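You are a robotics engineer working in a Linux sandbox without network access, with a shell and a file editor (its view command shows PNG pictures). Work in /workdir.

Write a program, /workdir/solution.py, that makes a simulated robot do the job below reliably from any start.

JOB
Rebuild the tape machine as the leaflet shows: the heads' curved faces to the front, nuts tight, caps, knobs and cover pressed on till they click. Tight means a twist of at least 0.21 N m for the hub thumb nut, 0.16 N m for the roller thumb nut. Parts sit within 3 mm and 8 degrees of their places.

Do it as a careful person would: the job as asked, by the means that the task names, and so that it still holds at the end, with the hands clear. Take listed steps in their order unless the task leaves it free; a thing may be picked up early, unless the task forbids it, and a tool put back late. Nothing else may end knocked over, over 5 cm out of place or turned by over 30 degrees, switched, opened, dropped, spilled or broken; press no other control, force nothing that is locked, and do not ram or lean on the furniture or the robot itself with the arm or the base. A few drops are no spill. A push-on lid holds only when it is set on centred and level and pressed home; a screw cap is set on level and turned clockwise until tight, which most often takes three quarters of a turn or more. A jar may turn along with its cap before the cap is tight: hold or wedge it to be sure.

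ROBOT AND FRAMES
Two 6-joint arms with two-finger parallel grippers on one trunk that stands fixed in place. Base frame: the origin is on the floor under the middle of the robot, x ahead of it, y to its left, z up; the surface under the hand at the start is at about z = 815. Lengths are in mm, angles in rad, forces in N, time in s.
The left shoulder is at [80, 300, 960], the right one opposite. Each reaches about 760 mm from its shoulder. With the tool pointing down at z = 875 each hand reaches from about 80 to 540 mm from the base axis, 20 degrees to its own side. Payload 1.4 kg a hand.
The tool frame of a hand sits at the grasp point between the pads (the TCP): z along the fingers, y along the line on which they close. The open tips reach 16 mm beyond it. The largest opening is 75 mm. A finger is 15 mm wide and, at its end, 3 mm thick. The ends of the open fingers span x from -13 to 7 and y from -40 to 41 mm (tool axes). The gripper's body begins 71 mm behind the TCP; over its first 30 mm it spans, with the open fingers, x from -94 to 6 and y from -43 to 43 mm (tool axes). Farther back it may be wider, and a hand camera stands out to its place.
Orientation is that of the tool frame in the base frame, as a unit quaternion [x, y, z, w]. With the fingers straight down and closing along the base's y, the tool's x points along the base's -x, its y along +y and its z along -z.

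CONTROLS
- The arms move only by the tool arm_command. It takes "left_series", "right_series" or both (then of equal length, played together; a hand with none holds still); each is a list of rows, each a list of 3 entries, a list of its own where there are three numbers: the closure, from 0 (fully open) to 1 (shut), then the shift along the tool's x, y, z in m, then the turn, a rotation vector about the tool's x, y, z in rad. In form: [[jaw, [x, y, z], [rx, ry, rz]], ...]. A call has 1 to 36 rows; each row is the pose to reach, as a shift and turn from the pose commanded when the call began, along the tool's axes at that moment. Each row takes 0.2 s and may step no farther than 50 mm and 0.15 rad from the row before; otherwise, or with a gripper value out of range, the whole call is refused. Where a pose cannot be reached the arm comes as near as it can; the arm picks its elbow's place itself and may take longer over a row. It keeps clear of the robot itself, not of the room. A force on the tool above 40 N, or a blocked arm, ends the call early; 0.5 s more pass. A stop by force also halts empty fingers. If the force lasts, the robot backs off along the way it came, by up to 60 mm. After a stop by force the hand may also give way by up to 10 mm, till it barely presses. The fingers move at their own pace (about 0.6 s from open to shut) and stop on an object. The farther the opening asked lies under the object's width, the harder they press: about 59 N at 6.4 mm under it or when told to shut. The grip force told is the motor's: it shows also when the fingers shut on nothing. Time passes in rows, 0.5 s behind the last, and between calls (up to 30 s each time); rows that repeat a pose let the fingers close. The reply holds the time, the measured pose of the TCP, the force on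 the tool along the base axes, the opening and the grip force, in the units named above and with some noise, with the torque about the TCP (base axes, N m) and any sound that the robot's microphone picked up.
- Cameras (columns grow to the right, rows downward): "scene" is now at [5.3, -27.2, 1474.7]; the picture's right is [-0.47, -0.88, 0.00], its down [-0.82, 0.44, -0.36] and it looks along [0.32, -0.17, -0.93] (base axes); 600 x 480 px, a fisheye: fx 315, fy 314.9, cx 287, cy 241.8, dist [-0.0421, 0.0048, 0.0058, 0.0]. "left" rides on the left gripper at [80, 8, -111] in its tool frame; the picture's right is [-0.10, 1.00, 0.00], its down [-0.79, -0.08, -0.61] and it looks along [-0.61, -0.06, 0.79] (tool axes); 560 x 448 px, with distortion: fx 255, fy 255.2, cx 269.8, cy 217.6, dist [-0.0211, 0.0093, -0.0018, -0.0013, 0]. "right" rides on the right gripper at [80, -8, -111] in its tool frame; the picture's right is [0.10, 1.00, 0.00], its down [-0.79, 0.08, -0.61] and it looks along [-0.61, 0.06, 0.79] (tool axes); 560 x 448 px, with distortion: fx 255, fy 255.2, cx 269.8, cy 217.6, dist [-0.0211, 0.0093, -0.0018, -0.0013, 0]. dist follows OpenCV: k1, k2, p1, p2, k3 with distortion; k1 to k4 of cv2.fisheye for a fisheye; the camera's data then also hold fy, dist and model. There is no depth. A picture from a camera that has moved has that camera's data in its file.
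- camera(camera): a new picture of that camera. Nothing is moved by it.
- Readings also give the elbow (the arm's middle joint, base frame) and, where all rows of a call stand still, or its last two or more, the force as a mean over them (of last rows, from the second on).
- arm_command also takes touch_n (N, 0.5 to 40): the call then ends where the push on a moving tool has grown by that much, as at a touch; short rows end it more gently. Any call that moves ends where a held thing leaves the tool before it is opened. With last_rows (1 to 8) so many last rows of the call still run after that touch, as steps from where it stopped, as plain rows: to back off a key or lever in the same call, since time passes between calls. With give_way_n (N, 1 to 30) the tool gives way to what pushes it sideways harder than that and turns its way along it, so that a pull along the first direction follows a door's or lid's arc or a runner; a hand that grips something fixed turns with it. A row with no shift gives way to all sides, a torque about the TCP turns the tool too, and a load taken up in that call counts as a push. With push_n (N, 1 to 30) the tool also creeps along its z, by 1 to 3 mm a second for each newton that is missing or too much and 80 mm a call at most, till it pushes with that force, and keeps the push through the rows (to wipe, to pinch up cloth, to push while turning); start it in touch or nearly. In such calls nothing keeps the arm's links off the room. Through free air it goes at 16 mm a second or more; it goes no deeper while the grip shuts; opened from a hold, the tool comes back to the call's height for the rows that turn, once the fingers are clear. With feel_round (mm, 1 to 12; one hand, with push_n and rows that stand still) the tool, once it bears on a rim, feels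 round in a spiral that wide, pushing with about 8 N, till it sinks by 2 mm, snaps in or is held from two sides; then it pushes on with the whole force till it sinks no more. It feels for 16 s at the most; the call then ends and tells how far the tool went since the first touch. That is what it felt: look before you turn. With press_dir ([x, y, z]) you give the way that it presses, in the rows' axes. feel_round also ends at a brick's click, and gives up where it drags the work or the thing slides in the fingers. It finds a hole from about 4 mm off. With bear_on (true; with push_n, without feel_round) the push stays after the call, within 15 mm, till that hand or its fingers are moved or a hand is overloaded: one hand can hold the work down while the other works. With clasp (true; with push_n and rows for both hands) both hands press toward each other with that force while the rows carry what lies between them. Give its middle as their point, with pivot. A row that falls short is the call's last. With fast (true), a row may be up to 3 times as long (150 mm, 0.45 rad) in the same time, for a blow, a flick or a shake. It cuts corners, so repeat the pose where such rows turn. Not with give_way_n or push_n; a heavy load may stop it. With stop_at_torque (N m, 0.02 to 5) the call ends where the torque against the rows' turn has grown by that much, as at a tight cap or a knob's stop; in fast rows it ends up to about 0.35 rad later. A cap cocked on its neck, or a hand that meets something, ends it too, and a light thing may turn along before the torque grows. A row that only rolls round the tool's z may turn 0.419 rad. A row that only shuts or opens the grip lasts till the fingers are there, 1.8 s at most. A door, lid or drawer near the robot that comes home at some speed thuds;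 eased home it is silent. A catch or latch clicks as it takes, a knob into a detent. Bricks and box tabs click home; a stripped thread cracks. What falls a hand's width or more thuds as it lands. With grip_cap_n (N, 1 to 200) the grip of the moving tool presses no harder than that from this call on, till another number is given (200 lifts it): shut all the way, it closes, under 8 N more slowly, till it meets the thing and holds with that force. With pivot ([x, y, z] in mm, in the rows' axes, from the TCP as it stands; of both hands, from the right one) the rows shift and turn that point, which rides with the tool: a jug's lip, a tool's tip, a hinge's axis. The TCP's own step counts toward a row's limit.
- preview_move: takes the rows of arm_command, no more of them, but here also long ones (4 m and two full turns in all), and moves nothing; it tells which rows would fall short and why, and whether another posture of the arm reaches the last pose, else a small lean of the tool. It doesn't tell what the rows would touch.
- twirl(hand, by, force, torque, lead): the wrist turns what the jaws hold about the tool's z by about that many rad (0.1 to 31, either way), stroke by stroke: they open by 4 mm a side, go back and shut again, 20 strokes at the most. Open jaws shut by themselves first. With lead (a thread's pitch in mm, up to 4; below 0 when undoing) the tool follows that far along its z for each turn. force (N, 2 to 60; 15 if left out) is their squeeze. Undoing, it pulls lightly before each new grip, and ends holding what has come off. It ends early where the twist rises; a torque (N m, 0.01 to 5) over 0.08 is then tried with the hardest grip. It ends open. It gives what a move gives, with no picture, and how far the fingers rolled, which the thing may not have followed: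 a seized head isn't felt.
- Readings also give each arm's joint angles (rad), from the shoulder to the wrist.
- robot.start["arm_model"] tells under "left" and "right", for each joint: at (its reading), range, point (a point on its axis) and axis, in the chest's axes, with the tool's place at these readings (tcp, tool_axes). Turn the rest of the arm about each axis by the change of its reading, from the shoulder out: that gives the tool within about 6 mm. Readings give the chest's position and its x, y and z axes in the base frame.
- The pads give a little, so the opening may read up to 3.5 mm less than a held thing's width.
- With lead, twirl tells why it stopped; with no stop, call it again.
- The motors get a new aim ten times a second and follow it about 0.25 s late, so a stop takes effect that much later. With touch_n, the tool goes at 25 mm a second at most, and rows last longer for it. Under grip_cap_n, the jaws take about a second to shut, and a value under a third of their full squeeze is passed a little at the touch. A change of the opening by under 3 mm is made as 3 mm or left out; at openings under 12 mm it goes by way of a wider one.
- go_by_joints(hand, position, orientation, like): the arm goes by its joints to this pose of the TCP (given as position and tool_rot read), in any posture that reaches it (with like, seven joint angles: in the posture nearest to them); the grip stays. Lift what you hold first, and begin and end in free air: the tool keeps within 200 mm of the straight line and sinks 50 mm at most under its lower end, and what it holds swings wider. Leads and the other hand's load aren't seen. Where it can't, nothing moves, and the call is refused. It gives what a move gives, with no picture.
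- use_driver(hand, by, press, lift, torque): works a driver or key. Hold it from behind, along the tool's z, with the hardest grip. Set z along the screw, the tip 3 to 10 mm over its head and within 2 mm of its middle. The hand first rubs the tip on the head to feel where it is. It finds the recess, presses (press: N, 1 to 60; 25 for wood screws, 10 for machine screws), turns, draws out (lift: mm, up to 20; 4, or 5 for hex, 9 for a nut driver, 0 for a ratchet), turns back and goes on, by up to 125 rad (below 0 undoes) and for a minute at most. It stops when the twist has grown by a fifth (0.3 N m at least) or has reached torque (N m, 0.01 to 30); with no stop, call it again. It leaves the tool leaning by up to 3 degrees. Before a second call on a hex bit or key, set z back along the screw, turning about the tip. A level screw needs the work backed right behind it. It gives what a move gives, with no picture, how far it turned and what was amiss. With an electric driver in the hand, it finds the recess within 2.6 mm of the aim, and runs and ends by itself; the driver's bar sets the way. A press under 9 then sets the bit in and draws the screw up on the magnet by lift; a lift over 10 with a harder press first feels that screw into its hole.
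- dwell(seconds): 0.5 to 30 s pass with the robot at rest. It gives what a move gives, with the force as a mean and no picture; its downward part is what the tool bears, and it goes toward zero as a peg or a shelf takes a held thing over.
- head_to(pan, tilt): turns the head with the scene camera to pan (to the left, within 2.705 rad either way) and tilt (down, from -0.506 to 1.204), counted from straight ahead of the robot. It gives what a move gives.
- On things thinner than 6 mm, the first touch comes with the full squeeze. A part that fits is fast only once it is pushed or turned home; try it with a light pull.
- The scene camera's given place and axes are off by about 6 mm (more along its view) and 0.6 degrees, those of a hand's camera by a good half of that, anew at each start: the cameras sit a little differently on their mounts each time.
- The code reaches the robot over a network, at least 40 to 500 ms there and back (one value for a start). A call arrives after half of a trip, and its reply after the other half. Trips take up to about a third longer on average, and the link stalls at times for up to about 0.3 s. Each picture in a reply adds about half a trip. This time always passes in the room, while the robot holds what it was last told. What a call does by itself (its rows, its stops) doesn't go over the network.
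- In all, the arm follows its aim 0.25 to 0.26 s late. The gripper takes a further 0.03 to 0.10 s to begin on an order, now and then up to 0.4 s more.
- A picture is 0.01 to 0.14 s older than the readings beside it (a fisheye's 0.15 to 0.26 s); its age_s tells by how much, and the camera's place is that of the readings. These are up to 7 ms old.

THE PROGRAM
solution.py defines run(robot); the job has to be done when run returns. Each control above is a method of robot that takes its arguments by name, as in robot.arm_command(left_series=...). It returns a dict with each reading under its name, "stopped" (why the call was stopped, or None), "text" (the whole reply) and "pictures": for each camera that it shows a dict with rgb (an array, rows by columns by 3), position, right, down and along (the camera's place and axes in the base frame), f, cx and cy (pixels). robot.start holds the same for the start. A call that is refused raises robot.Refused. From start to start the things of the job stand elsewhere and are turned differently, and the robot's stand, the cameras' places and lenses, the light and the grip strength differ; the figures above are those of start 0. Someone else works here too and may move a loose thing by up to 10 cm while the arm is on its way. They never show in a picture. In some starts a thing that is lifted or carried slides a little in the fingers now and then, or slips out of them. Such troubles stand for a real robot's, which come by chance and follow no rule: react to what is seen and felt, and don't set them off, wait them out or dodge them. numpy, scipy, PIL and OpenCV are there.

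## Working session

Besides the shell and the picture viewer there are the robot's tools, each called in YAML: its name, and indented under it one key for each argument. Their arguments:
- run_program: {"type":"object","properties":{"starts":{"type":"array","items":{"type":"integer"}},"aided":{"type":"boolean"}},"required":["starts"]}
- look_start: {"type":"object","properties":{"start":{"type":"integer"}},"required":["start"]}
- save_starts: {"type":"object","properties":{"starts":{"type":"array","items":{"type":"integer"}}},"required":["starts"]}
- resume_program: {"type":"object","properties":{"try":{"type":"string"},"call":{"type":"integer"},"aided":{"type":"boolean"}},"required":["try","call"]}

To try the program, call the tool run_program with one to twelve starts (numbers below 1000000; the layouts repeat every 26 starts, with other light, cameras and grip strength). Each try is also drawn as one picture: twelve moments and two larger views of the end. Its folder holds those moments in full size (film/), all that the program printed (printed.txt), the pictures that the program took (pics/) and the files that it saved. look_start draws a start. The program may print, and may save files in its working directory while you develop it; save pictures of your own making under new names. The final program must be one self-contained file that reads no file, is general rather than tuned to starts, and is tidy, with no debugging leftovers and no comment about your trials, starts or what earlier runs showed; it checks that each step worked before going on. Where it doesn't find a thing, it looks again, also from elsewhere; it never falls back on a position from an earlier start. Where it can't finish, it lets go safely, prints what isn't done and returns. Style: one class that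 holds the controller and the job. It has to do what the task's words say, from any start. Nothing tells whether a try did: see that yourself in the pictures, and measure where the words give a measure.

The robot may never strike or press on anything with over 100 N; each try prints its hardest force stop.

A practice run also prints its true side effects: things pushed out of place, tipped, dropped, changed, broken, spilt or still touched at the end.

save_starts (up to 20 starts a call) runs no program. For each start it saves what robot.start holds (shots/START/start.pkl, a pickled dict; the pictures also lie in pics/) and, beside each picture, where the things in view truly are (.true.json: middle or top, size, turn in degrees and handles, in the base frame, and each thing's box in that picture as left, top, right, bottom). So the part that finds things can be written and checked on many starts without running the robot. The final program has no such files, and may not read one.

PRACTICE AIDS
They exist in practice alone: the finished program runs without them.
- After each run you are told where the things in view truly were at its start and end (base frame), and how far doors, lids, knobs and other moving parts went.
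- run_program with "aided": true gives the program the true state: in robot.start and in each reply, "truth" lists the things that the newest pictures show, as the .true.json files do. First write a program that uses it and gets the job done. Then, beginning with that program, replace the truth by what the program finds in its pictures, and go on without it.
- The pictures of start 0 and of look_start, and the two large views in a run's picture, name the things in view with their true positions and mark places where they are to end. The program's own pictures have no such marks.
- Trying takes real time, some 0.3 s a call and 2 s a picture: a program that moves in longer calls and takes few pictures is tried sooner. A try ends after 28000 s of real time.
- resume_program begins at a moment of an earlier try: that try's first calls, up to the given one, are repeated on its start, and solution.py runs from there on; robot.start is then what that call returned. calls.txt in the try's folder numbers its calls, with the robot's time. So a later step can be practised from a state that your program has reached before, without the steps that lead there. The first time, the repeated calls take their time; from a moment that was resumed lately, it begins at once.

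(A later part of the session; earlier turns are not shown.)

```bash
cd /workdir/dev; cat src/70_act*
```

```text
    # ------------------------------------------------------------------------------------------------------ measuring

    def fit_standing(self, view, part, frame, spreads, kind=None):
        """Fit a part that stands near a pose to a picture, with these doubts about its x, y, z and yaw."""
        kind = kind or part.kind
        edges = part_edges(kind, (inverse(frame) @ view.pose)[:3, 3])
        edges = edges[unblocked(carried(frame, edges[:, :3]), view.pose[:3, 3], self.solids(without=part), slack=6)]

        def frame_for(values):
            return pose(values[..., :3]) @ frame @ pose(axes=about(2, values[..., 3]))

        fit = fit_edges(view, lambda eye: edges, lambda values: swollen(frame_for(values), kind, values[..., 4]),
                        np.diag([*spreads[:3], spreads[3] if kind.box else 1e-3, SIZE_DOUBT]) ** 2,
                        reaches=(10, 7, 5, 3, 2, 2)[2 * (max(spreads) < 2.5):])
        fit.pose = frame_for(fit.values)
        fit.merit = fit.hits * fit.share * (0.3 + face_contrast(view, kind, fit.pose))
        return fit

    def measure(self, view, part, spread):
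        """Correct a standing part's place, and the hand's height, by a picture.  Returns whether that shows it."""
        spreads = (spread, spread, np.clip(view.doubt[2], 0.4, 3.0), 0.15)
        turns = np.arange(12 if part.kind.box and spread > 3 else 1) * np.pi / 6
        fit = max((self.fit_standing(view, part, part.pose @ pose(axes=about(2, turn)), spreads) for turn in turns),
                  key=lambda fit: fit.merit)
        say('  measure',view.call,view.located,view.doubt.round(1),fit.values.round(1),fit.hits,fit.seen) #DBG
        if fit.share < 0.55 or fit.hits < 25:
            return False
        level = pose(-fit.values[2] * UP)
        part.pose, view.arm.offset = level @ fit.pose, level @ view.arm.offset
        return True

    def sits_home(self, arm, part):
        """Look how a part stands on its post, and return whether that is as it should."""
        kind, seat = part.kind, part.seat
        yaws = np.arange(4) * np.pi / 2 if kind.name.endswith("head") else [0.0]
        starts = seat @ pose(np.outer(np.arange(0, entry_height(seat) + 3, 3), UP)[:, None], about(2, yaws)).reshape(-1, 4, 4)
        for attempt in range(3):
            view = self.look_at(part, arm) if attempt else self.look(arm)
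            fit = max((self.fit_standing(view, part, start, (0.5, 0.5, 2, 0.03)) for start in starts), key=lambda fit: fit.merit)
            height = (fit.pose - seat)[2, 3]
            say('  height',view.call,view.located,height.round(1),'felt',(part.pose-seat)[2,3].round(1),fit.values[:2].round(1),heading_of(fit.pose).round(2),fit.hits,fit.seen,self.check(part)) #DBG
            if fit.share > 0.55 and fit.hits >= 25:
                part.pose = pose((*seat[:2, 3], fit.pose[2, 3]), fit.pose[:3, :3])
                return height < {"loose": 4.5, "click": 3.5, "screw": 2.5}[kind.fit] and abs(heading_of(fit.pose)) < 0.5
        self.forget(part)
        raise Trouble(f"the {kind.name} is not seen on its post")

    def measure_held(self, view, part):
        """Fit a held part's pose in the hand to a picture.  It sits as it was gripped, unless that fits clearly worse."""
        kind, frame = part.kind, view.tool @ part.in_hand
        ahead = unit(np.cross(view.tool[:3, 1], frame[:3, 2]))
        middle = pose(frame[:3, 3] + frame[:3, 2] * kind.height / 2, np.c_[ahead, np.cross(frame[:3, 2], ahead), frame[:3, 2]])

        def frame_for(values):
            return middle @ from_twist(values[..., :6]) @ inverse(middle) @ frame

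        def fitted(spreads, start=None):
            return fit_edges(view, lambda eye: part_edges(kind, eye), lambda values: swollen(frame_for(values), kind, values[..., 6]),
                             np.diag([*spreads, 0.03 if kind.box else 1e-3, SIZE_DOUBT]) ** 2, start, 0 * view.hidden, (6, 4, 3, 2, 2))

        fit = fitted((1.5, 1.0, 1.2, 0.008, 0.01))
        if fit.share < 0.85 or np.linalg.norm(fit.values[:3]) > 2.5:
            slid = max((fitted((4.0, 1.0, 6.0, 0.008, 0.01), (x, 0, z, 0, 0, 0, 0))
                        for x in (0, -5, 5, -10, 10) for z in (0, -6, -12)), key=lambda fit: fit.hits)
            if slid.hits > fit.hits + 0.05 * fit.seen or slid.hits > 0.95 * fit.hits and slid.values[2] < -3:
                fit = slid
        if fit.share < 0.7:
            tipped = max((fitted((3.0, 1.0, 6.0, 0.015, 0.3), (0, 0, z, 0, tilt, 0, 0))
                          for z in (0, -6) for tilt in (0.15, -0.15, 0.35, -0.35)), key=lambda fit: fit.hits)
            if tipped.share > fit.share + 0.12:
                fit = tipped
        say('  held',view.call,view.located,fit.values[:3].round(1),(fit.values[3:]*100).round(1),fit.hits,fit.seen) #DBG
        fit.moved = np.linalg.norm(fit.values[:3]) > 2.5 or abs(fit.values[4]) > 0.05
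        fit.in_hand = inverse(view.tool) @ frame_for(fit.values)
        return fit

    # ------------------------------------------------------------------------------------------------ moving one part

    def approach(self, part, pick):
        """Bring the open hand over a part and look at it.  Returns whether the grip that was planned still suits it."""
        arm, kind, planned = pick.arm, part.kind, part.pose

        def shows(view):
            coloured = part.pose[2, 3] < TABLE + 30 and part in self.observe(view)
            return part in self.parts and (self.measure(view, part, 4.0) or coloured)

        def inspect():
            for _ in range(2):
                if part in self.parts and shows(self.look_at(part, arm)):
                    return True
            self.forget(part)
            return False

        def unchanged():
            if kind.name == "head cover" and abs(heading_of(inverse(planned) @ part.pose)) > np.pi / 2:
                part.pose = part.pose @ pose(axes=about(2, np.pi))
            change = to_twist(inverse(planned) @ part.pose)
            return part.kind is kind and np.linalg.norm(change[:3]) < 18 and abs(change[5]) < 0.3

        self.use(arm)
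        if pick.blind and not (inspect() and unchanged()):
            return False
        arm.jaw = pick.opening
        self.travel(arm, pose(pick.out + 5 * UP) @ part.pose @ pick.hold)
        if not shows(self.look(arm)) and not pick.blind:
            if not (inspect() and unchanged()):
                return False
            arm.jaw = pick.opening
            self.travel(arm, pose(pick.out + 5 * UP) @ part.pose @ pick.hold)
            self.look(arm)
        if not (part in self.parts and unchanged()):
            return False
        way = angles_for(arm, pose(np.outer((0, 0.3, 0.6, 1), pick.out)) @ part.pose @ pick.hold)
        pick.gap = self.clearance(arm, way, pick.opening, self.solids(without=part)).min()
        return pick.gap > -part.moves and joint_room(arm, way).min() > 0

    def pick_up(self, part, pick):
        """Grip a part that the hand stands over, and begin to lift it."""
        arm, kind = pick.arm, part.kind
        room = min(pick.gap, (pick.opening - pick.width) / 2)
        self.settle(arm, pose(pick.out) @ part.pose @ pick.hold, np.clip(room - 3, 1.2, 3.0))
        self.shift(arm, part.pose @ pick.hold)
        self.measure(self.look(arm), part, 2.0)
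        goal = part.pose @ pick.hold
        say('  down',(goal - self.tool(arm))[:3, 3]) #DBG
        if 7 < self.distance_to(arm, goal) < 14:
            self.shift(arm, goal)
        if self.distance_to(arm, goal) > 7:
            self.move_straight(arm, pose(pick.out) @ self.relaxed(arm), 15)
            raise Trouble(f"the fingers did not come down round the {kind.name}")
        if self.distance_to(arm, goal) > 1.5:
            self.shift(arm, goal, wait=False)
        self.set_jaw(arm, 0)
        say('  grip',arm.opening,pick.width.round(1),(goal - self.tool(arm))[:3, 3]) #DBG
        if not (-4.5 - 4 * abs(pick.shift) < arm.opening - pick.width < 2.5 or not pick.square and arm.opening > 10):
            self.set_jaw(arm, pick.opening, wait=False)
            self.move_straight(arm, pose(pick.out) @ self.aimed(arm), 15)
            self.forget(part)
            raise Trouble(f"what the fingers met is not as wide as the {kind.name}")
        part.in_hand, arm.load, arm.width = inverse(self.tool(arm)) @ part.pose, part, pick.width
        part.in_hand[1, 3] = inverse(pick.hold)[1, 3]
        way = angles_for(arm, pose(np.outer((0.3, 0.6, 1), pick.out)) @ goal)
        if part.seat is not None:
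            self.move_straight(arm, raised(self.aimed(arm), entry_height(part.seat) + 14 - (part.pose - part.seat)[2, 3]), 15, wait=False)
        elif self.clearance(arm, way, arm.opening, self.solids(), self.load_points(arm)).min() > 1:
            self.move_straight(arm, pose(pick.out) @ self.aimed(arm), 15, wait=False)
        part.seat = None

    def let_go(self, arm, part, frame):
        """Take the strain off the arm, open the fingers and draw them away upward."""
        self.move_straight(arm, raised(self.relaxed(arm), -1.0), 15, wait=False)
        self.set_jaw(arm, arm.opening + 9, wait=False)
        part.in_hand, part.pose, arm.load = None, frame, None
        self.move_straight(arm, raised(self.aimed(arm), part.kind.height + 5), 15)

    def put_down(self, arm, frame):
        """Stand the held part on the table or the panel."""
        part = arm.load
        self.travel(arm, raised(frame @ inverse(part.in_hand), 16))
        fit = self.measure_held(self.look(arm), part)
        if fit.share > 0.55:
            part.in_hand = fit.in_hand
        self.shift(arm, raised(frame, -5) @ inverse(part.in_hand), 6)
        self.let_go(arm, part, pose((*self.held_pose(arm)[:2, 3], frame[2, 3]), frame[:3, :3]))
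        part.moves, part.sharpness = part.moves + 1, 0.5

    # ------------------------------------------------------------------------------------------------ fitting one part

    def carrying(self, arm, seat, spot, heights):
        """Joint angles that bring the held part's foot to heights over a spot of its seat."""
        return angles_for(arm, arm.bias @ pose(vectors(*spot, heights)) @ seat @ inverse(arm.load.in_hand))

    def peck(self, arm, seat, touches, spot, level, lift):
        """Lift the held part, set it down on a spot of a level, and add to the touches where its foot has come to rest.

        Each joint comes from the same side every time, so that its friction leaves much the same lag, which is
        allowed for from then on.
        """
        path = self.carrying(arm, seat, spot, level + np.r_[lift, np.linspace(lift / 2, -PECK_DEPTH, 5)])
        path[0] -= 0.0015 * lift * np.where(path[-1] < path[0] - 0.002, -1, 1)
        clear = max(0, level + lift / 2 - (inverse(arm.bias) @ self.aimed(arm) @ arm.load.in_hand - seat)[2, 3])
        self.follow(arm, np.array([angles_for(arm, raised(self.aimed(arm), clear)), path[0]]), 25, path[1:])
        landed = (self.held_pose(arm) - seat)[:3, 3]
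        arm.bias = pose((*np.clip(spot - landed[:2], -3.5, 3.5) / (1.2 + len(touches) ** 0.7), 0)) @ arm.bias
        touches.append(landed)
        say('  peck',np.array(spot),landed,round(level,1),arm.force[2]) #DBG

    def seek_hole(self, arm, seat, touches, middle, doubt, lift, tries):
        """Peck at the likeliest spots till the held part sinks in.  Each touch on top rules out the spot where it was."""
        offsets = SEARCH_SPOTS - middle
        for _ in range(tries):
            chances = (1 + np.einsum("xyi,ij,xyj->xy", offsets, np.linalg.inv(doubt), offsets) / 4) ** -3
            top = top_level(touches)
            for touch in touches:
                near = np.exp(-(np.linalg.norm(SEARCH_SPOTS - touch[:2], axis=2) / 1.2) ** 4)
                chances *= 0.02 + near if touch[2] < top - SUNK_IN else 1 - 0.9 * near
            self.peck(arm, seat, touches, SEARCH_SPOTS.reshape(-1, 2)[np.argmax(gaussian_filter(chances, 3.5))], top, lift)
            if touches[-1][2] < top - SUNK_IN:
                return True
        return False

    def thread_on(self, arm, seat, attempt):
        """Feel for the post with the held part, and return whether it has gone on.

        The first touch is made beside the post's middle, to feel its height.  The camera judges distance worst: what
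        the height was out by moves the guess along its line of sight, and the doubt is longest along that line.
        """
        part, entry, touches, error = arm.load, entry_height(seat), [], 0.0
        view = self.look(arm)
        fit = self.measure_held(view, part)
        if fit.share < 0.45:
            raise Trouble(f"the {part.kind.name} does not sit well in the fingers")
        part.in_hand, sight = fit.in_hand, unit((view.tool @ fit.in_hand - view.pose)[:3, 3])
        self.note_bias(arm)
        self.peck(arm, seat, touches, 6 * (np.array([1, 0]) if part.kind.box else (-1) ** attempt * unit(view.tool[:2, 1])), entry, 9)
        if touches[0][2] > entry - 6.5:
            middle = sight[:2] * (0.25 + 0.49 * (entry - touches[0][2])) / max(np.hypot(*sight[:2]), 0.5)
            doubt = (0.8 ** 2 * np.eye(2) + 0.7 ** 2 * np.outer(sight[:2], sight[:2])) * (1 + attempt)
            if not self.seek_hole(arm, seat, touches, middle, doubt, 9, 11):
                return False
            error = top_level(touches) - entry
            say('  IN',part.kind.name,len(touches),'sight',sight,'across',unit(view.tool[:2,1]),'middle',middle,'landed',touches[-1],'top',round(error,2)) #DBG
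        elif np.hypot(*touches[0][:2]) > 3.5:
            return False
        correction = pose((*-touches[-1][:2] * (part.kind.name != "head cover"), -error))
        part.in_hand = inverse(self.tool(arm)) @ correction @ self.held_pose(arm)
        return True

    def slide_down(self, arm, seat):
        """Take the held part down its post; where it catches on a shoulder, feel for the way over that.

        Returns the height that it has got to.
        """
        landed = (self.held_pose(arm) - seat)[:3, 3] * UP
        for _ in range(5):
            aim = max(landed[2] - 26, -8)
            self.follow(arm, self.carrying(arm, seat, landed[:2] / 2, np.array([aim])), 6)
            landed = (self.held_pose(arm) - seat)[:3, 3]
            say('  home',landed,arm.force) #DBG
            if landed[2] > max(aim + 7, 11):
                touches = [landed]
                found = self.seek_hole(arm, seat, touches, np.zeros(2), np.eye(2), 3, 6)
                landed = touches[-1]
                if not found:
                    break
            elif aim < -4:
                break
        return landed[2]

    def set_on_post(self, arm, seat):
        """Carry the held part to its seat and leave it there, as far down as it goes.  Caps and knobs are pressed on."""
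        part, kind, entry = arm.load, arm.load.kind, entry_height(seat)
        frame = self.best_seating(arm, inverse(part.in_hand), arm.width, kind, seat, self.solids()).frame
        self.clicked = False
        for attempt in range(3):
            self.travel(arm, raised(frame @ inverse(part.in_hand), entry + 12))
            if self.thread_on(arm, frame, attempt) and (kind.fit == "screw" or self.slide_down(arm, frame) < entry - 5):
                break
            self.move_straight(arm, raised(self.relaxed(arm), entry + 22 - (self.held_pose(arm) - seat)[2, 3]), 15, wait=False)
        else:
            raise Trouble(f"the {kind.name} did not go onto its post")
        part.seat, frame = seat, raised(frame, (self.held_pose(arm) - seat)[2, 3])
        if kind.fit == "click" and not kind.box:
            self.bear_down(arm, frame[:3, 3] + kind.height / 2 * UP, np.inf)
        self.let_go(arm, part, frame)

    def turning_arc(self, kind, seat):
        """The hand that can turn a nut farthest in one stroke, and its tool's poses along that stroke."""
        headings, solids, best = -np.arange(0, 4 * np.pi, ARC_STEP), self.solids(), (-np.inf, None, None)
        solids = [solid for solid in solids if np.hypot(*(solid[:2] - seat[:2, 3])) > 3 or solid[7] < seat[2, 3] + 1]
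        for arm in self.arms.values():
            for pitch in PITCHES[3:]:
                tools = seat @ holds(kind, headings, pitch, STYLES[0])[0]
                angles = angles_for(arm, tools)
                free = (joint_room(arm, angles) > 0.12) & (joint_room(arm, angles_for(arm, raised(tools, 35))) > 0.03)
                if free.any():
                    free[free] = self.clearance(arm, angles[free], kind.grip + 12, solids) > 2
                ends = np.flatnonzero(np.diff(np.r_[False, free, False])).reshape(-1, 2)
                for first, last in ends:
                    score = min((last - first) * ARC_STEP, 2.7) * (1 - 0.3 * abs(pitch)) * (1 + 0.15 * (arm is self.working))
                    spare = max(0, (last - first - 54) // 2)
                    if score > best[0]:
                        best = (score, arm, tools[first + spare:last - spare])
        if best[0] < 0.2:
            raise Trouble("no hand can turn the nut")
        return best[1:]

    def twist_felt(self, arm, seat):
        """The torque on the hand about an upright axis."""
        lever = self.deck[:3, :3] @ (self.tool(arm) - seat)[:3, 3] / 1000
        return (arm.moment + np.cross(lever, arm.force))[2]

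    def tighten(self, part):
        """Turn a nut clockwise, stroke by stroke, and return whether it has come tight.

        The strokes are brisk while the nut stands high, then watchful, and once the twist rises they are cut into
        small steps till it is well over the mark.
        """
        kind, seat = part.kind, part.seat
        arm, arc = self.turning_arc(kind, seat)
        height, at, lead = (part.pose - seat)[2, 3], len(arc) // 2, ARC_STEP * kind.pitch / (2 * np.pi)
        say('  arc',arm.hand,len(arc)*ARC_STEP,np.arccos(-arc[0,2,2]).round(2),height.round(1)) #DBG
        self.use(arm)
        arm.jaw = kind.grip + 12
        self.travel(arm, raised(arc[at], height + 18))
        self.look(arm)
        self.settle(arm, raised(arc[at], height + 16), 1.5)
        self.shift(arm, raised(arc[at], height), wait=False)
        arc = inverse(arm.offset) @ arc
        self.set_jaw(arm, 0)
        free, wary, firm, turned = [0.06], 0, 0, 0.0
        while firm < 8 and turned < 70 and abs(arm.opening - kind.grip + 1) < 4:
            brisk = not wary and height - len(arc) * lead > 1.2
            if at == len(arc) - 1:
                at = 0
                self.set_jaw(arm, kind.grip + 12, wait=False)
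                self.follow(arm, angles_for(arm, raised(arc[::-1], height)), 56, wait=False, fast=True)
                self.set_jaw(arm, 0, wait=not brisk, fast=True)
            last = min(at + 2, len(arc) - 1) if wary else len(arc) - 1
            path = angles_for(arm, raised(arc[at + 1:last + 1], height - (3 if turned < 4 else 1)))
            if brisk:
                self.follow(arm, path, 56, fast=True)
            elif wary:
                self.follow(arm, path, 28)
            elif self.follow(arm, path, 28, may_stop=True, stop_at_torque=0.35):
                wary, last = 4, at + np.argmin(np.abs(wrap(heading_of(arc[at:]) - heading_of(true_tool(arm, arm.angles)))))
            twist = self.twist_felt(arm, seat) - np.median(free)
            if not wary:
                free.append(twist + np.median(free))
            wary = 4 if twist > 0.17 else max(wary - 1, 0)
            firm = firm + (4 if twist > 0.42 else 1) if twist > 1.5 * kind.torque else 0
            turned, height, at = turned + (last - at) * ARC_STEP, max(0, height - (last - at) * lead), last
            say('  turn',round(turned,1),'h',round(height,1),'twist',twist.round(2),np.median(free).round(2),(self.tool(arm)-arm.offset@arc[at])[:3,3].round(1),arm.opening,wary) #DBG
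        self.let_go(arm, part, raised(seat, height))
        return self.sits_home(arm, part) and firm >= 8

    @staticmethod
    def bearing(arm, angles, point):
        """How far beyond these angles the joints must be told to go for the tool to bear down on a point with 1 N."""
        tools = true_tool(arm, angles + np.vstack([np.zeros(6), 1e-5 * np.eye(6)]))
        moves = carried(tools[1:] @ inverse(tools[0]), point[None])[:, 0] - point
        return -moves[:, 2] / 1e-5 / 1000 / JOINT_STIFFNESS

    def bear_down(self, arm, point, leeway):
        """Press down on a point, harder and harder, till it clicks or the tool has slid by the leeway; then ease off."""
        angles, start, last = arm_angles(arm, arm.aim), self.aimed(arm), 0
        push = self.bearing(arm, angles, point)
        for force in (13, 20, 26, 31, 36, 41, 46):
            stopped = self.follow(arm, angles + np.outer(np.linspace(last, force, 5)[1:], push), 10, may_stop=True)
            last, slid = force, np.linalg.norm((self.tool(arm) - inverse(arm.bias) @ start)[:2, 3])
            say('  push',force,(self.tool(arm)-inverse(arm.bias)@start)[:3,3].round(1),arm.force,stopped,self.clicked) #DBG
            if self.clicked or stopped or slid > leeway:
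                break
        self.follow(arm, np.linspace(arm_angles(arm, arm.aim), arm.angles, 8)[1:], 25)

    def press_home(self, part):
        """Press on a part's top with the shut fingers, and return whether it has clicked."""
        top, solids = part.pose[:3, 3] + part.kind.height * UP, self.solids(without=part)
        heading, pitch = (a.ravel() for a in np.meshgrid(HEADINGS, np.arange(-3, 8) / 10))
        corners = vectors(np.interp(pitch, (-0.1, 0.1), (-5, 5.5)), 0, FINGER_TIP)
        tools = pose(top, tool_axes(heading, pitch)) @ pose(-corners)
        options = []
        for arm in self.arms.values():
            costs = self.rate(arm, tools, np.tile(15 * UP, (len(tools), 1)), 0, solids) + 2 * (arm is not self.working)
            for i in np.argsort(costs)[:60]:
                angles = angles_for(arm, tools[i])
                pressing = angles + 38 * self.bearing(arm, angles, top)
                options.append((costs[i] + max(3 - min(joint_room(arm, pressing) * 100, body_room(arm, pressing)), 0), arm, tools[i]))
        cost, arm, tool = min(options, key=lambda option: option[0])
        self.use(arm)
        arm.jaw = 0
        self.travel(arm, raised(tool, 12))
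        self.look(arm)
        self.settle(arm, raised(tool, 10), 1.5)
        self.shift(arm, tool, wait=False)
        self.bear_down(arm, top, (part.kind.box or [part.kind.radius])[0] - 3)
        self.move_straight(arm, raised(self.relaxed(arm), 30), 15)
        return self.sits_home(arm, part) and self.clicked
```

```bash
cd /workdir/dev; cat src/80_job*; cat e8.py; cat harness.py; cat aid.py | cut -c1-200 | head -40
```

```text
    # -------------------------------------------------------------------------------------------------------- the job

    def get_ready(self):
        """Find the machine and the parts, and let each arm learn its errors from pictures of the deck."""
        for arm in self.arms.values():
            self.follow(arm, np.linspace(arm.angles, self.parking_angles(arm), 25)[1:])
        self.find_deck()
        self.survey_with_head()
        for arm in self.arms.values():
            self.use(arm)
            foot = carried(arm.base, arm.foot[None])[0] * (1, 1, 0)
            distance, bearing = np.linalg.norm(foot), np.arctan2(-foot[1], -foot[0])
            for out, height, turn, pitch in ((480, 150, 0, 0.3), (440, 120, -0.7, 0.1), (400, 120, 0.7, -0.1)):
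                place = foot * (1 - min(out, distance + (out - 480) * 0.75) / distance) + height * UP
                tools = pose(place, tool_axes(bearing + turn * arm.side, pitch + np.arange(10) * 0.06))
                self.travel(arm, tools[np.argmax(joint_room(arm, angles_for(arm, tools)) > 0.03)])
                self.observe(self.look(arm))
            if len(arm.sightings) < 2:
                raise Trouble(f"the {arm.hand} hand's camera does not see the deck")

    def choose(self, kind, seats):
        """The part and the seat to go on with.  Where no such part is known, look for one."""
        if not self.loose_parts(kind):
            self.take_stock(kind)

        def cost(part, seat):
            if part.seat is not None:
                return -np.inf if part.seat is seat else np.inf
            side = seat[1, 3] - np.mean([other[1, 3] for other in seats])
            return (-side * part.pose[1, 3] / 100 + 100 * part.moves - 300 * min(part.sharpness, 0.3)
                    + 150 * (self.working.side * carried(self.deck, part.pose[None, :3, 3])[0, 1] < 0))

        return min(((part, seat) for part in self.loose_parts(kind) for seat in seats), key=lambda pair: cost(*pair))

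    def advance(self, part, seat):
        """Take a part one move nearer to being fitted."""
        kind = part.kind
        height = (part.pose - seat)[2, 3]
        if part.seat is seat and kind.fit != "loose" and height < entry_height(seat) - 1:
            part.seated = self.tighten(part) if kind.fit == "screw" else self.press_home(part)
            return
        plan = self.plan_move(part, seat)
        say('==',kind.name,self.robot.t,len(self.robot.log),part.pose[:2,3].round(),plan.direct,plan.pick and (plan.pick.arm.hand,round(plan.pick.cost,1),round(plan.cost,1),'pitch',np.arctan2(-plan.pick.hold[2,0],-plan.pick.hold[2,2]).round(1),'blind'*bool(plan.pick.blind))) #DBG
        if plan.pick is None:
            part.moves += 1
            self.observe(self.look_at(part))
            raise Trouble(f"no hand can take hold of the {kind.name}")
        if not self.approach(part, plan.pick):
            say('  changed',part.kind.name,part.pose[:2,3].round()) #DBG
            return
        self.pick_up(part, plan.pick)
        if plan.direct:
            self.set_on_post(plan.pick.arm, seat)
            part.seated = self.sits_home(plan.pick.arm, part) and (kind.fit == "loose" or kind.fit == "click" and self.clicked)
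        else:
            self.put_down(plan.pick.arm, plan.frame)

    def free_hands(self, seat):
        """After a mishap: stand a part that is still held in a safe place, and let go of anything else."""
        for arm in self.arms.values():
            part = arm.load
            self.send(arm, arm.aim[None], may_stop=True)
            if part and arm.opening < 5:
                arm.load = None
                self.forget(part, part.pose, self.tool(arm))
            elif part:
                above = (self.held_pose(arm) - seat)[:3, 3]
                if np.hypot(*above[:2]) < 15 and above[2] < entry_height(seat) + 5:
                    self.move_straight(arm, raised(self.relaxed(arm), entry_height(seat) + 20 - above[2]), 12)
                frames, onward = self.waiting_places(part, seat, self.solids())
                self.put_down(arm, self.best_put(arm, inverse(part.in_hand), arm.width, frames, part.kind.height + 10,
                                                 self.solids(), onward).frame)
            elif arm.jaw == 0 and arm.opening > 5:
                self.set_jaw(arm, arm.opening + 9, wait=False)
                self.move_straight(arm, raised(self.aimed(arm), 25), 15)

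    def fit_all(self, kind, seats):
        """Fit the parts of one kind, trying again after each mishap."""
        for _ in range(20 * len(seats)):
            part, seat = self.choose(kind, seats)
            try:
                self.advance(part, seat)
            except Trouble as trouble:
                say('  TROUBLE',self.robot.t,trouble) #DBG
                print(f"{kind.name}: {trouble}; trying again")
                for _ in range(3):
                    with suppress(Trouble):
                        self.free_hands(seat)
                        break
            if part.seated:
                seats = [other for other in seats if other is not seat]
            if not seats:
                return
        raise Trouble(f"a {kind.name} could not be fitted")

    def run(self):
        steps = list(LEAFLET_STEPS)
        try:
            self.get_ready()
            self.take_stock(*KINDS.values())
            while steps:
                name, places, height = steps[0]
                self.fit_all(KINDS[name], [pose((*place, height)) for place in places])
                steps.pop(0)
            print("The tape machine is rebuilt.")
        except Trouble as trouble:
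            print(f"Stopped: {trouble}.  Not done: {', '.join(name for name, _, _ in steps)}.")
        for arm in self.arms.values():
            with suppress(Trouble):
                self.park(arm)


def run(robot):
    TapeMachineJob(robot).run()
def check(J,part):
    t=truth_of(J,J.robot,part.kind.name,part.seat[:3,3]); return '' if t is None else f'T{t[0].round()} {t[2]}'
TapeMachineJob.check=check
def report(J):
    n,d,T=J.layout; out=[]; used=set()
    for name,x,y,yaw in T:
        if name not in KINDS: continue
        c=np.array([x,y])-d; e,j=min((np.linalg.norm(p.pose[:2,3]-c),j) for j,p in enumerate(J.parts)); p=J.parts[j]
        if e>25: out.append(f"MISS {name}{c.astype(int)}"); continue
        used.add(j)
        if p.kind.name!=name: out.append(f"{name}->{p.kind.name}")
        elif e>12: out.append(f"off {name} {e:.0f}")
    return '; '.join(out+[f'EXTRA {p.kind.name}{p.pose[:2,3].astype(int)}' for j,p in enumerate(J.parts) if j not in used])
def set_layout(J,robot):
    T=robot.start['truth']
    n=max(LAYOUTS,key=lambda n:sum(any(t['name']==u[0] and abs(t['centre'][0]-u[1])+abs(t['centre'][1]-u[2])<4 for u in LAYOUTS[n][1]) for t in T))
    d,T=LAYOUTS[n]; d=np.array((d[0]-1,d[1]-3)); J.true_deck=np.r_[d,815.]; J.layout=(n,d,T)
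def experiment(robot):
    global print
    real=print; print=lambda *a:None
    J=TapeMachineJob(robot); set_layout(J,robot); J.get_ready(); say('READY',robot.t,J.layout[0],report(J)); bad=[]
    for name,places,height in LEAFLET_STEPS:
        if any(places==b or name=='head cover' and abs(b[0][0]+43)<1 for b in bad): continue
        seats=[pose((*p,height)) for p in places]
        try: J.fit_all(KINDS[name],seats)
        except Exception as e:
            say('FAILED',name,e if isinstance(e,Trouble) else traceback.format_exc()); real('FAILED',name,str(e)[:60]); bad.append(places)
            with suppress(Exception): J.free_hands(seats[0])
    for a in J.arms.values(): J.park(a)
    J.look_with_head(np.arctan2(*J.deck[1::-1,3]),1.0); say('END',robot.t)

# ===== practice harness (not part of the final program) =====
import pickle, time, traceback
np.set_printoptions(precision=2, suppress=True, linewidth=200)
LIMIT=1900
class TimeUp(BaseException): pass
class Logged:
    def __init__(s, robot):
        s.r, s.start, s.Refused, s.log, s.t = robot, robot.start, robot.Refused, [], 0
        s.real={}; s.t0=time.time(); s.add('start', {}, robot.start)
    def add(s, n, k, r):
        r = dict(r); r['pictures'] = {c: {**p, 'rgb': None} for c, p in r.get('pictures', {}).items()}
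        s.t = r.get('time', s.t); s.last = r
        s.log.append((n, k, r))
    def __getattr__(s, n):
        def f(**k):
            t=time.time(); r = getattr(s.r, n)(**k); s.real[n]=s.real.get(n,0)+time.time()-t; s.add(n, k, r)
            if s.t>LIMIT: raise TimeUp()
            return r
        return f
    def save(s):
        pickle.dump(s.log, open('log.pkl', 'wb')); pickle.dump(_views, open('views.pkl', 'wb'))
_out = []; _views = {}
def _recorded(method):
    def f(J, *a, **k):
        v = method(J, *a, **k); arm = v.arm; v.call = len(J.robot.log) - 1
        _views[v.call] = dict({k: x for k, x in vars(v).items() if k not in ('image', 'hidden', 'arm', 'fit', 'tones')}, hand=arm and arm.hand,
            opening=arm and arm.opening, load=arm and arm.load and (arm.load.kind.name, arm.load.in_hand), deck=J.deck,
            parts=[(p.kind.name, p.pose.copy(), p.seated) for p in J.parts if p.in_hand is None and p.kind])
        return v
    return f
TapeMachineJob.look = _recorded(TapeMachineJob.look)
TapeMachineJob.look_with_head = _recorded(TapeMachineJob.look_with_head)
def dump(J,tag):
    plain=lambda r:{k:v for k,v in vars(r).items()}
    d={k:v for k,v in vars(J).items() if k in('fixtures','table','deck','spots','sharpness')}
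    d['parts']=[{**plain(p),'kind':p.kind.name} for p in J.parts]
    d['arms']={h:{**plain(a),'load':None,'viewpoints':None,'last_view':{k:v for k,v in vars(a.last_view).items() if k in('focal','centre','fisheye','distortion','pose')}} for h,a in J.arms.items()}
    pickle.dump(d,open(f'state_{tag}.pkl','wb'))
def say(*a):
    _out.append(' '.join(str(x) for x in a))
def run(robot):
    lg = Logged(robot)
    try:
        experiment(lg)
    except TimeUp: say('TIME UP'); print('time up')
    except Exception:
        say(traceback.format_exc()); print(traceback.format_exc()[-400:])
    finally:
        say('REAL',round(time.time()-lg.t0),{k:round(v) for k,v in lg.real.items()},'cpu',round(time.process_time()),'sim',lg.t); lg.save(); open('out.txt', 'w').write('\n'.join(_out) + '\n')
LAYOUTS={0: ((425.0, -225.0), [('reel table', 605.0, 68.0, -28.0), ('hub adaptor', 612.0, -172.0, 7.0), ('guide roller', 621.0, 226.0, 146.0), ('reel table', 520.0, -666.0, 110.0), ('guide roller', 50
def aided_setup(J,robot):
    T=robot.start['truth']
    n=max(LAYOUTS,key=lambda n:sum(any(t['name']==u[0] and abs(t['centre'][0]-u[1])+abs(t['centre'][1]-u[2])<4 for u in LAYOUTS[n][1]) for t in T))
    d,T=LAYOUTS[n]; d=(d[0]-1,d[1]-3); J.true_deck=np.r_[d,815.]; say('layout',n,d)
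    for name,x,y,yaw in T:
        F=pose((x-d[0],y-d[1],TABLE),about(2,np.radians(yaw+90)))
        if name in KINDS: J.parts.append(new_part(KINDS[name],F))
        if name=='leaflet':
            for k in range(5):
                c=F[:3,3]+F[:3,0]*(k*12.); J.fixtures.append(block(*c[:2],96-k*12,210,TABLE,TABLE+53*(k+1),heading_of(F)))
def truth_of(J,robot,name,near):
    c=[t for t in robot.last.get('truth',[]) if t['name']==name]
    if not c: return None
    t=min(c,key=lambda t:np.linalg.norm(t['centre']-J.true_deck-near))
    return (np.array(t['centre'])-J.true_deck-(0,0,KINDS[name].height/2)-near),t['yaw'],t['tilt']
def warm_up(J,a):
    f=carried(a.base,a.foot[None])[0]; az=np.arctan2(-f[1],-f[0]); dist=np.hypot(*f[:2])
    for (r,sw,z,pitch,turn) in [(min(dist,480),az,150,.3,0),(min(dist-30,440),az,120,.1,-.7*a.side),(min(dist-60,400),az,120,-0.1,.7*a.side)]:
        p=np.r_[f[:2]+r*np.array([np.cos(sw),np.sin(sw)]),z]
        for k in range(10):
            q=angles_for(a,pose(p,tool_axes(sw+turn,pitch+k*.06)))
            if joint_room(a,q)>0.03: break
        J.move_joints(a,q); v=J.look(a); say(a.hand,v.fit and (v.fit.hits,v.fit.seen),len(a.finger_sightings))
def extra(r): return ' | '.join(l for l in r['text'].split('\n') if not any(l.startswith(p) for p in('time','left_','right_','chest','head pan','truth','left joints','right joints')))[:200]
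```

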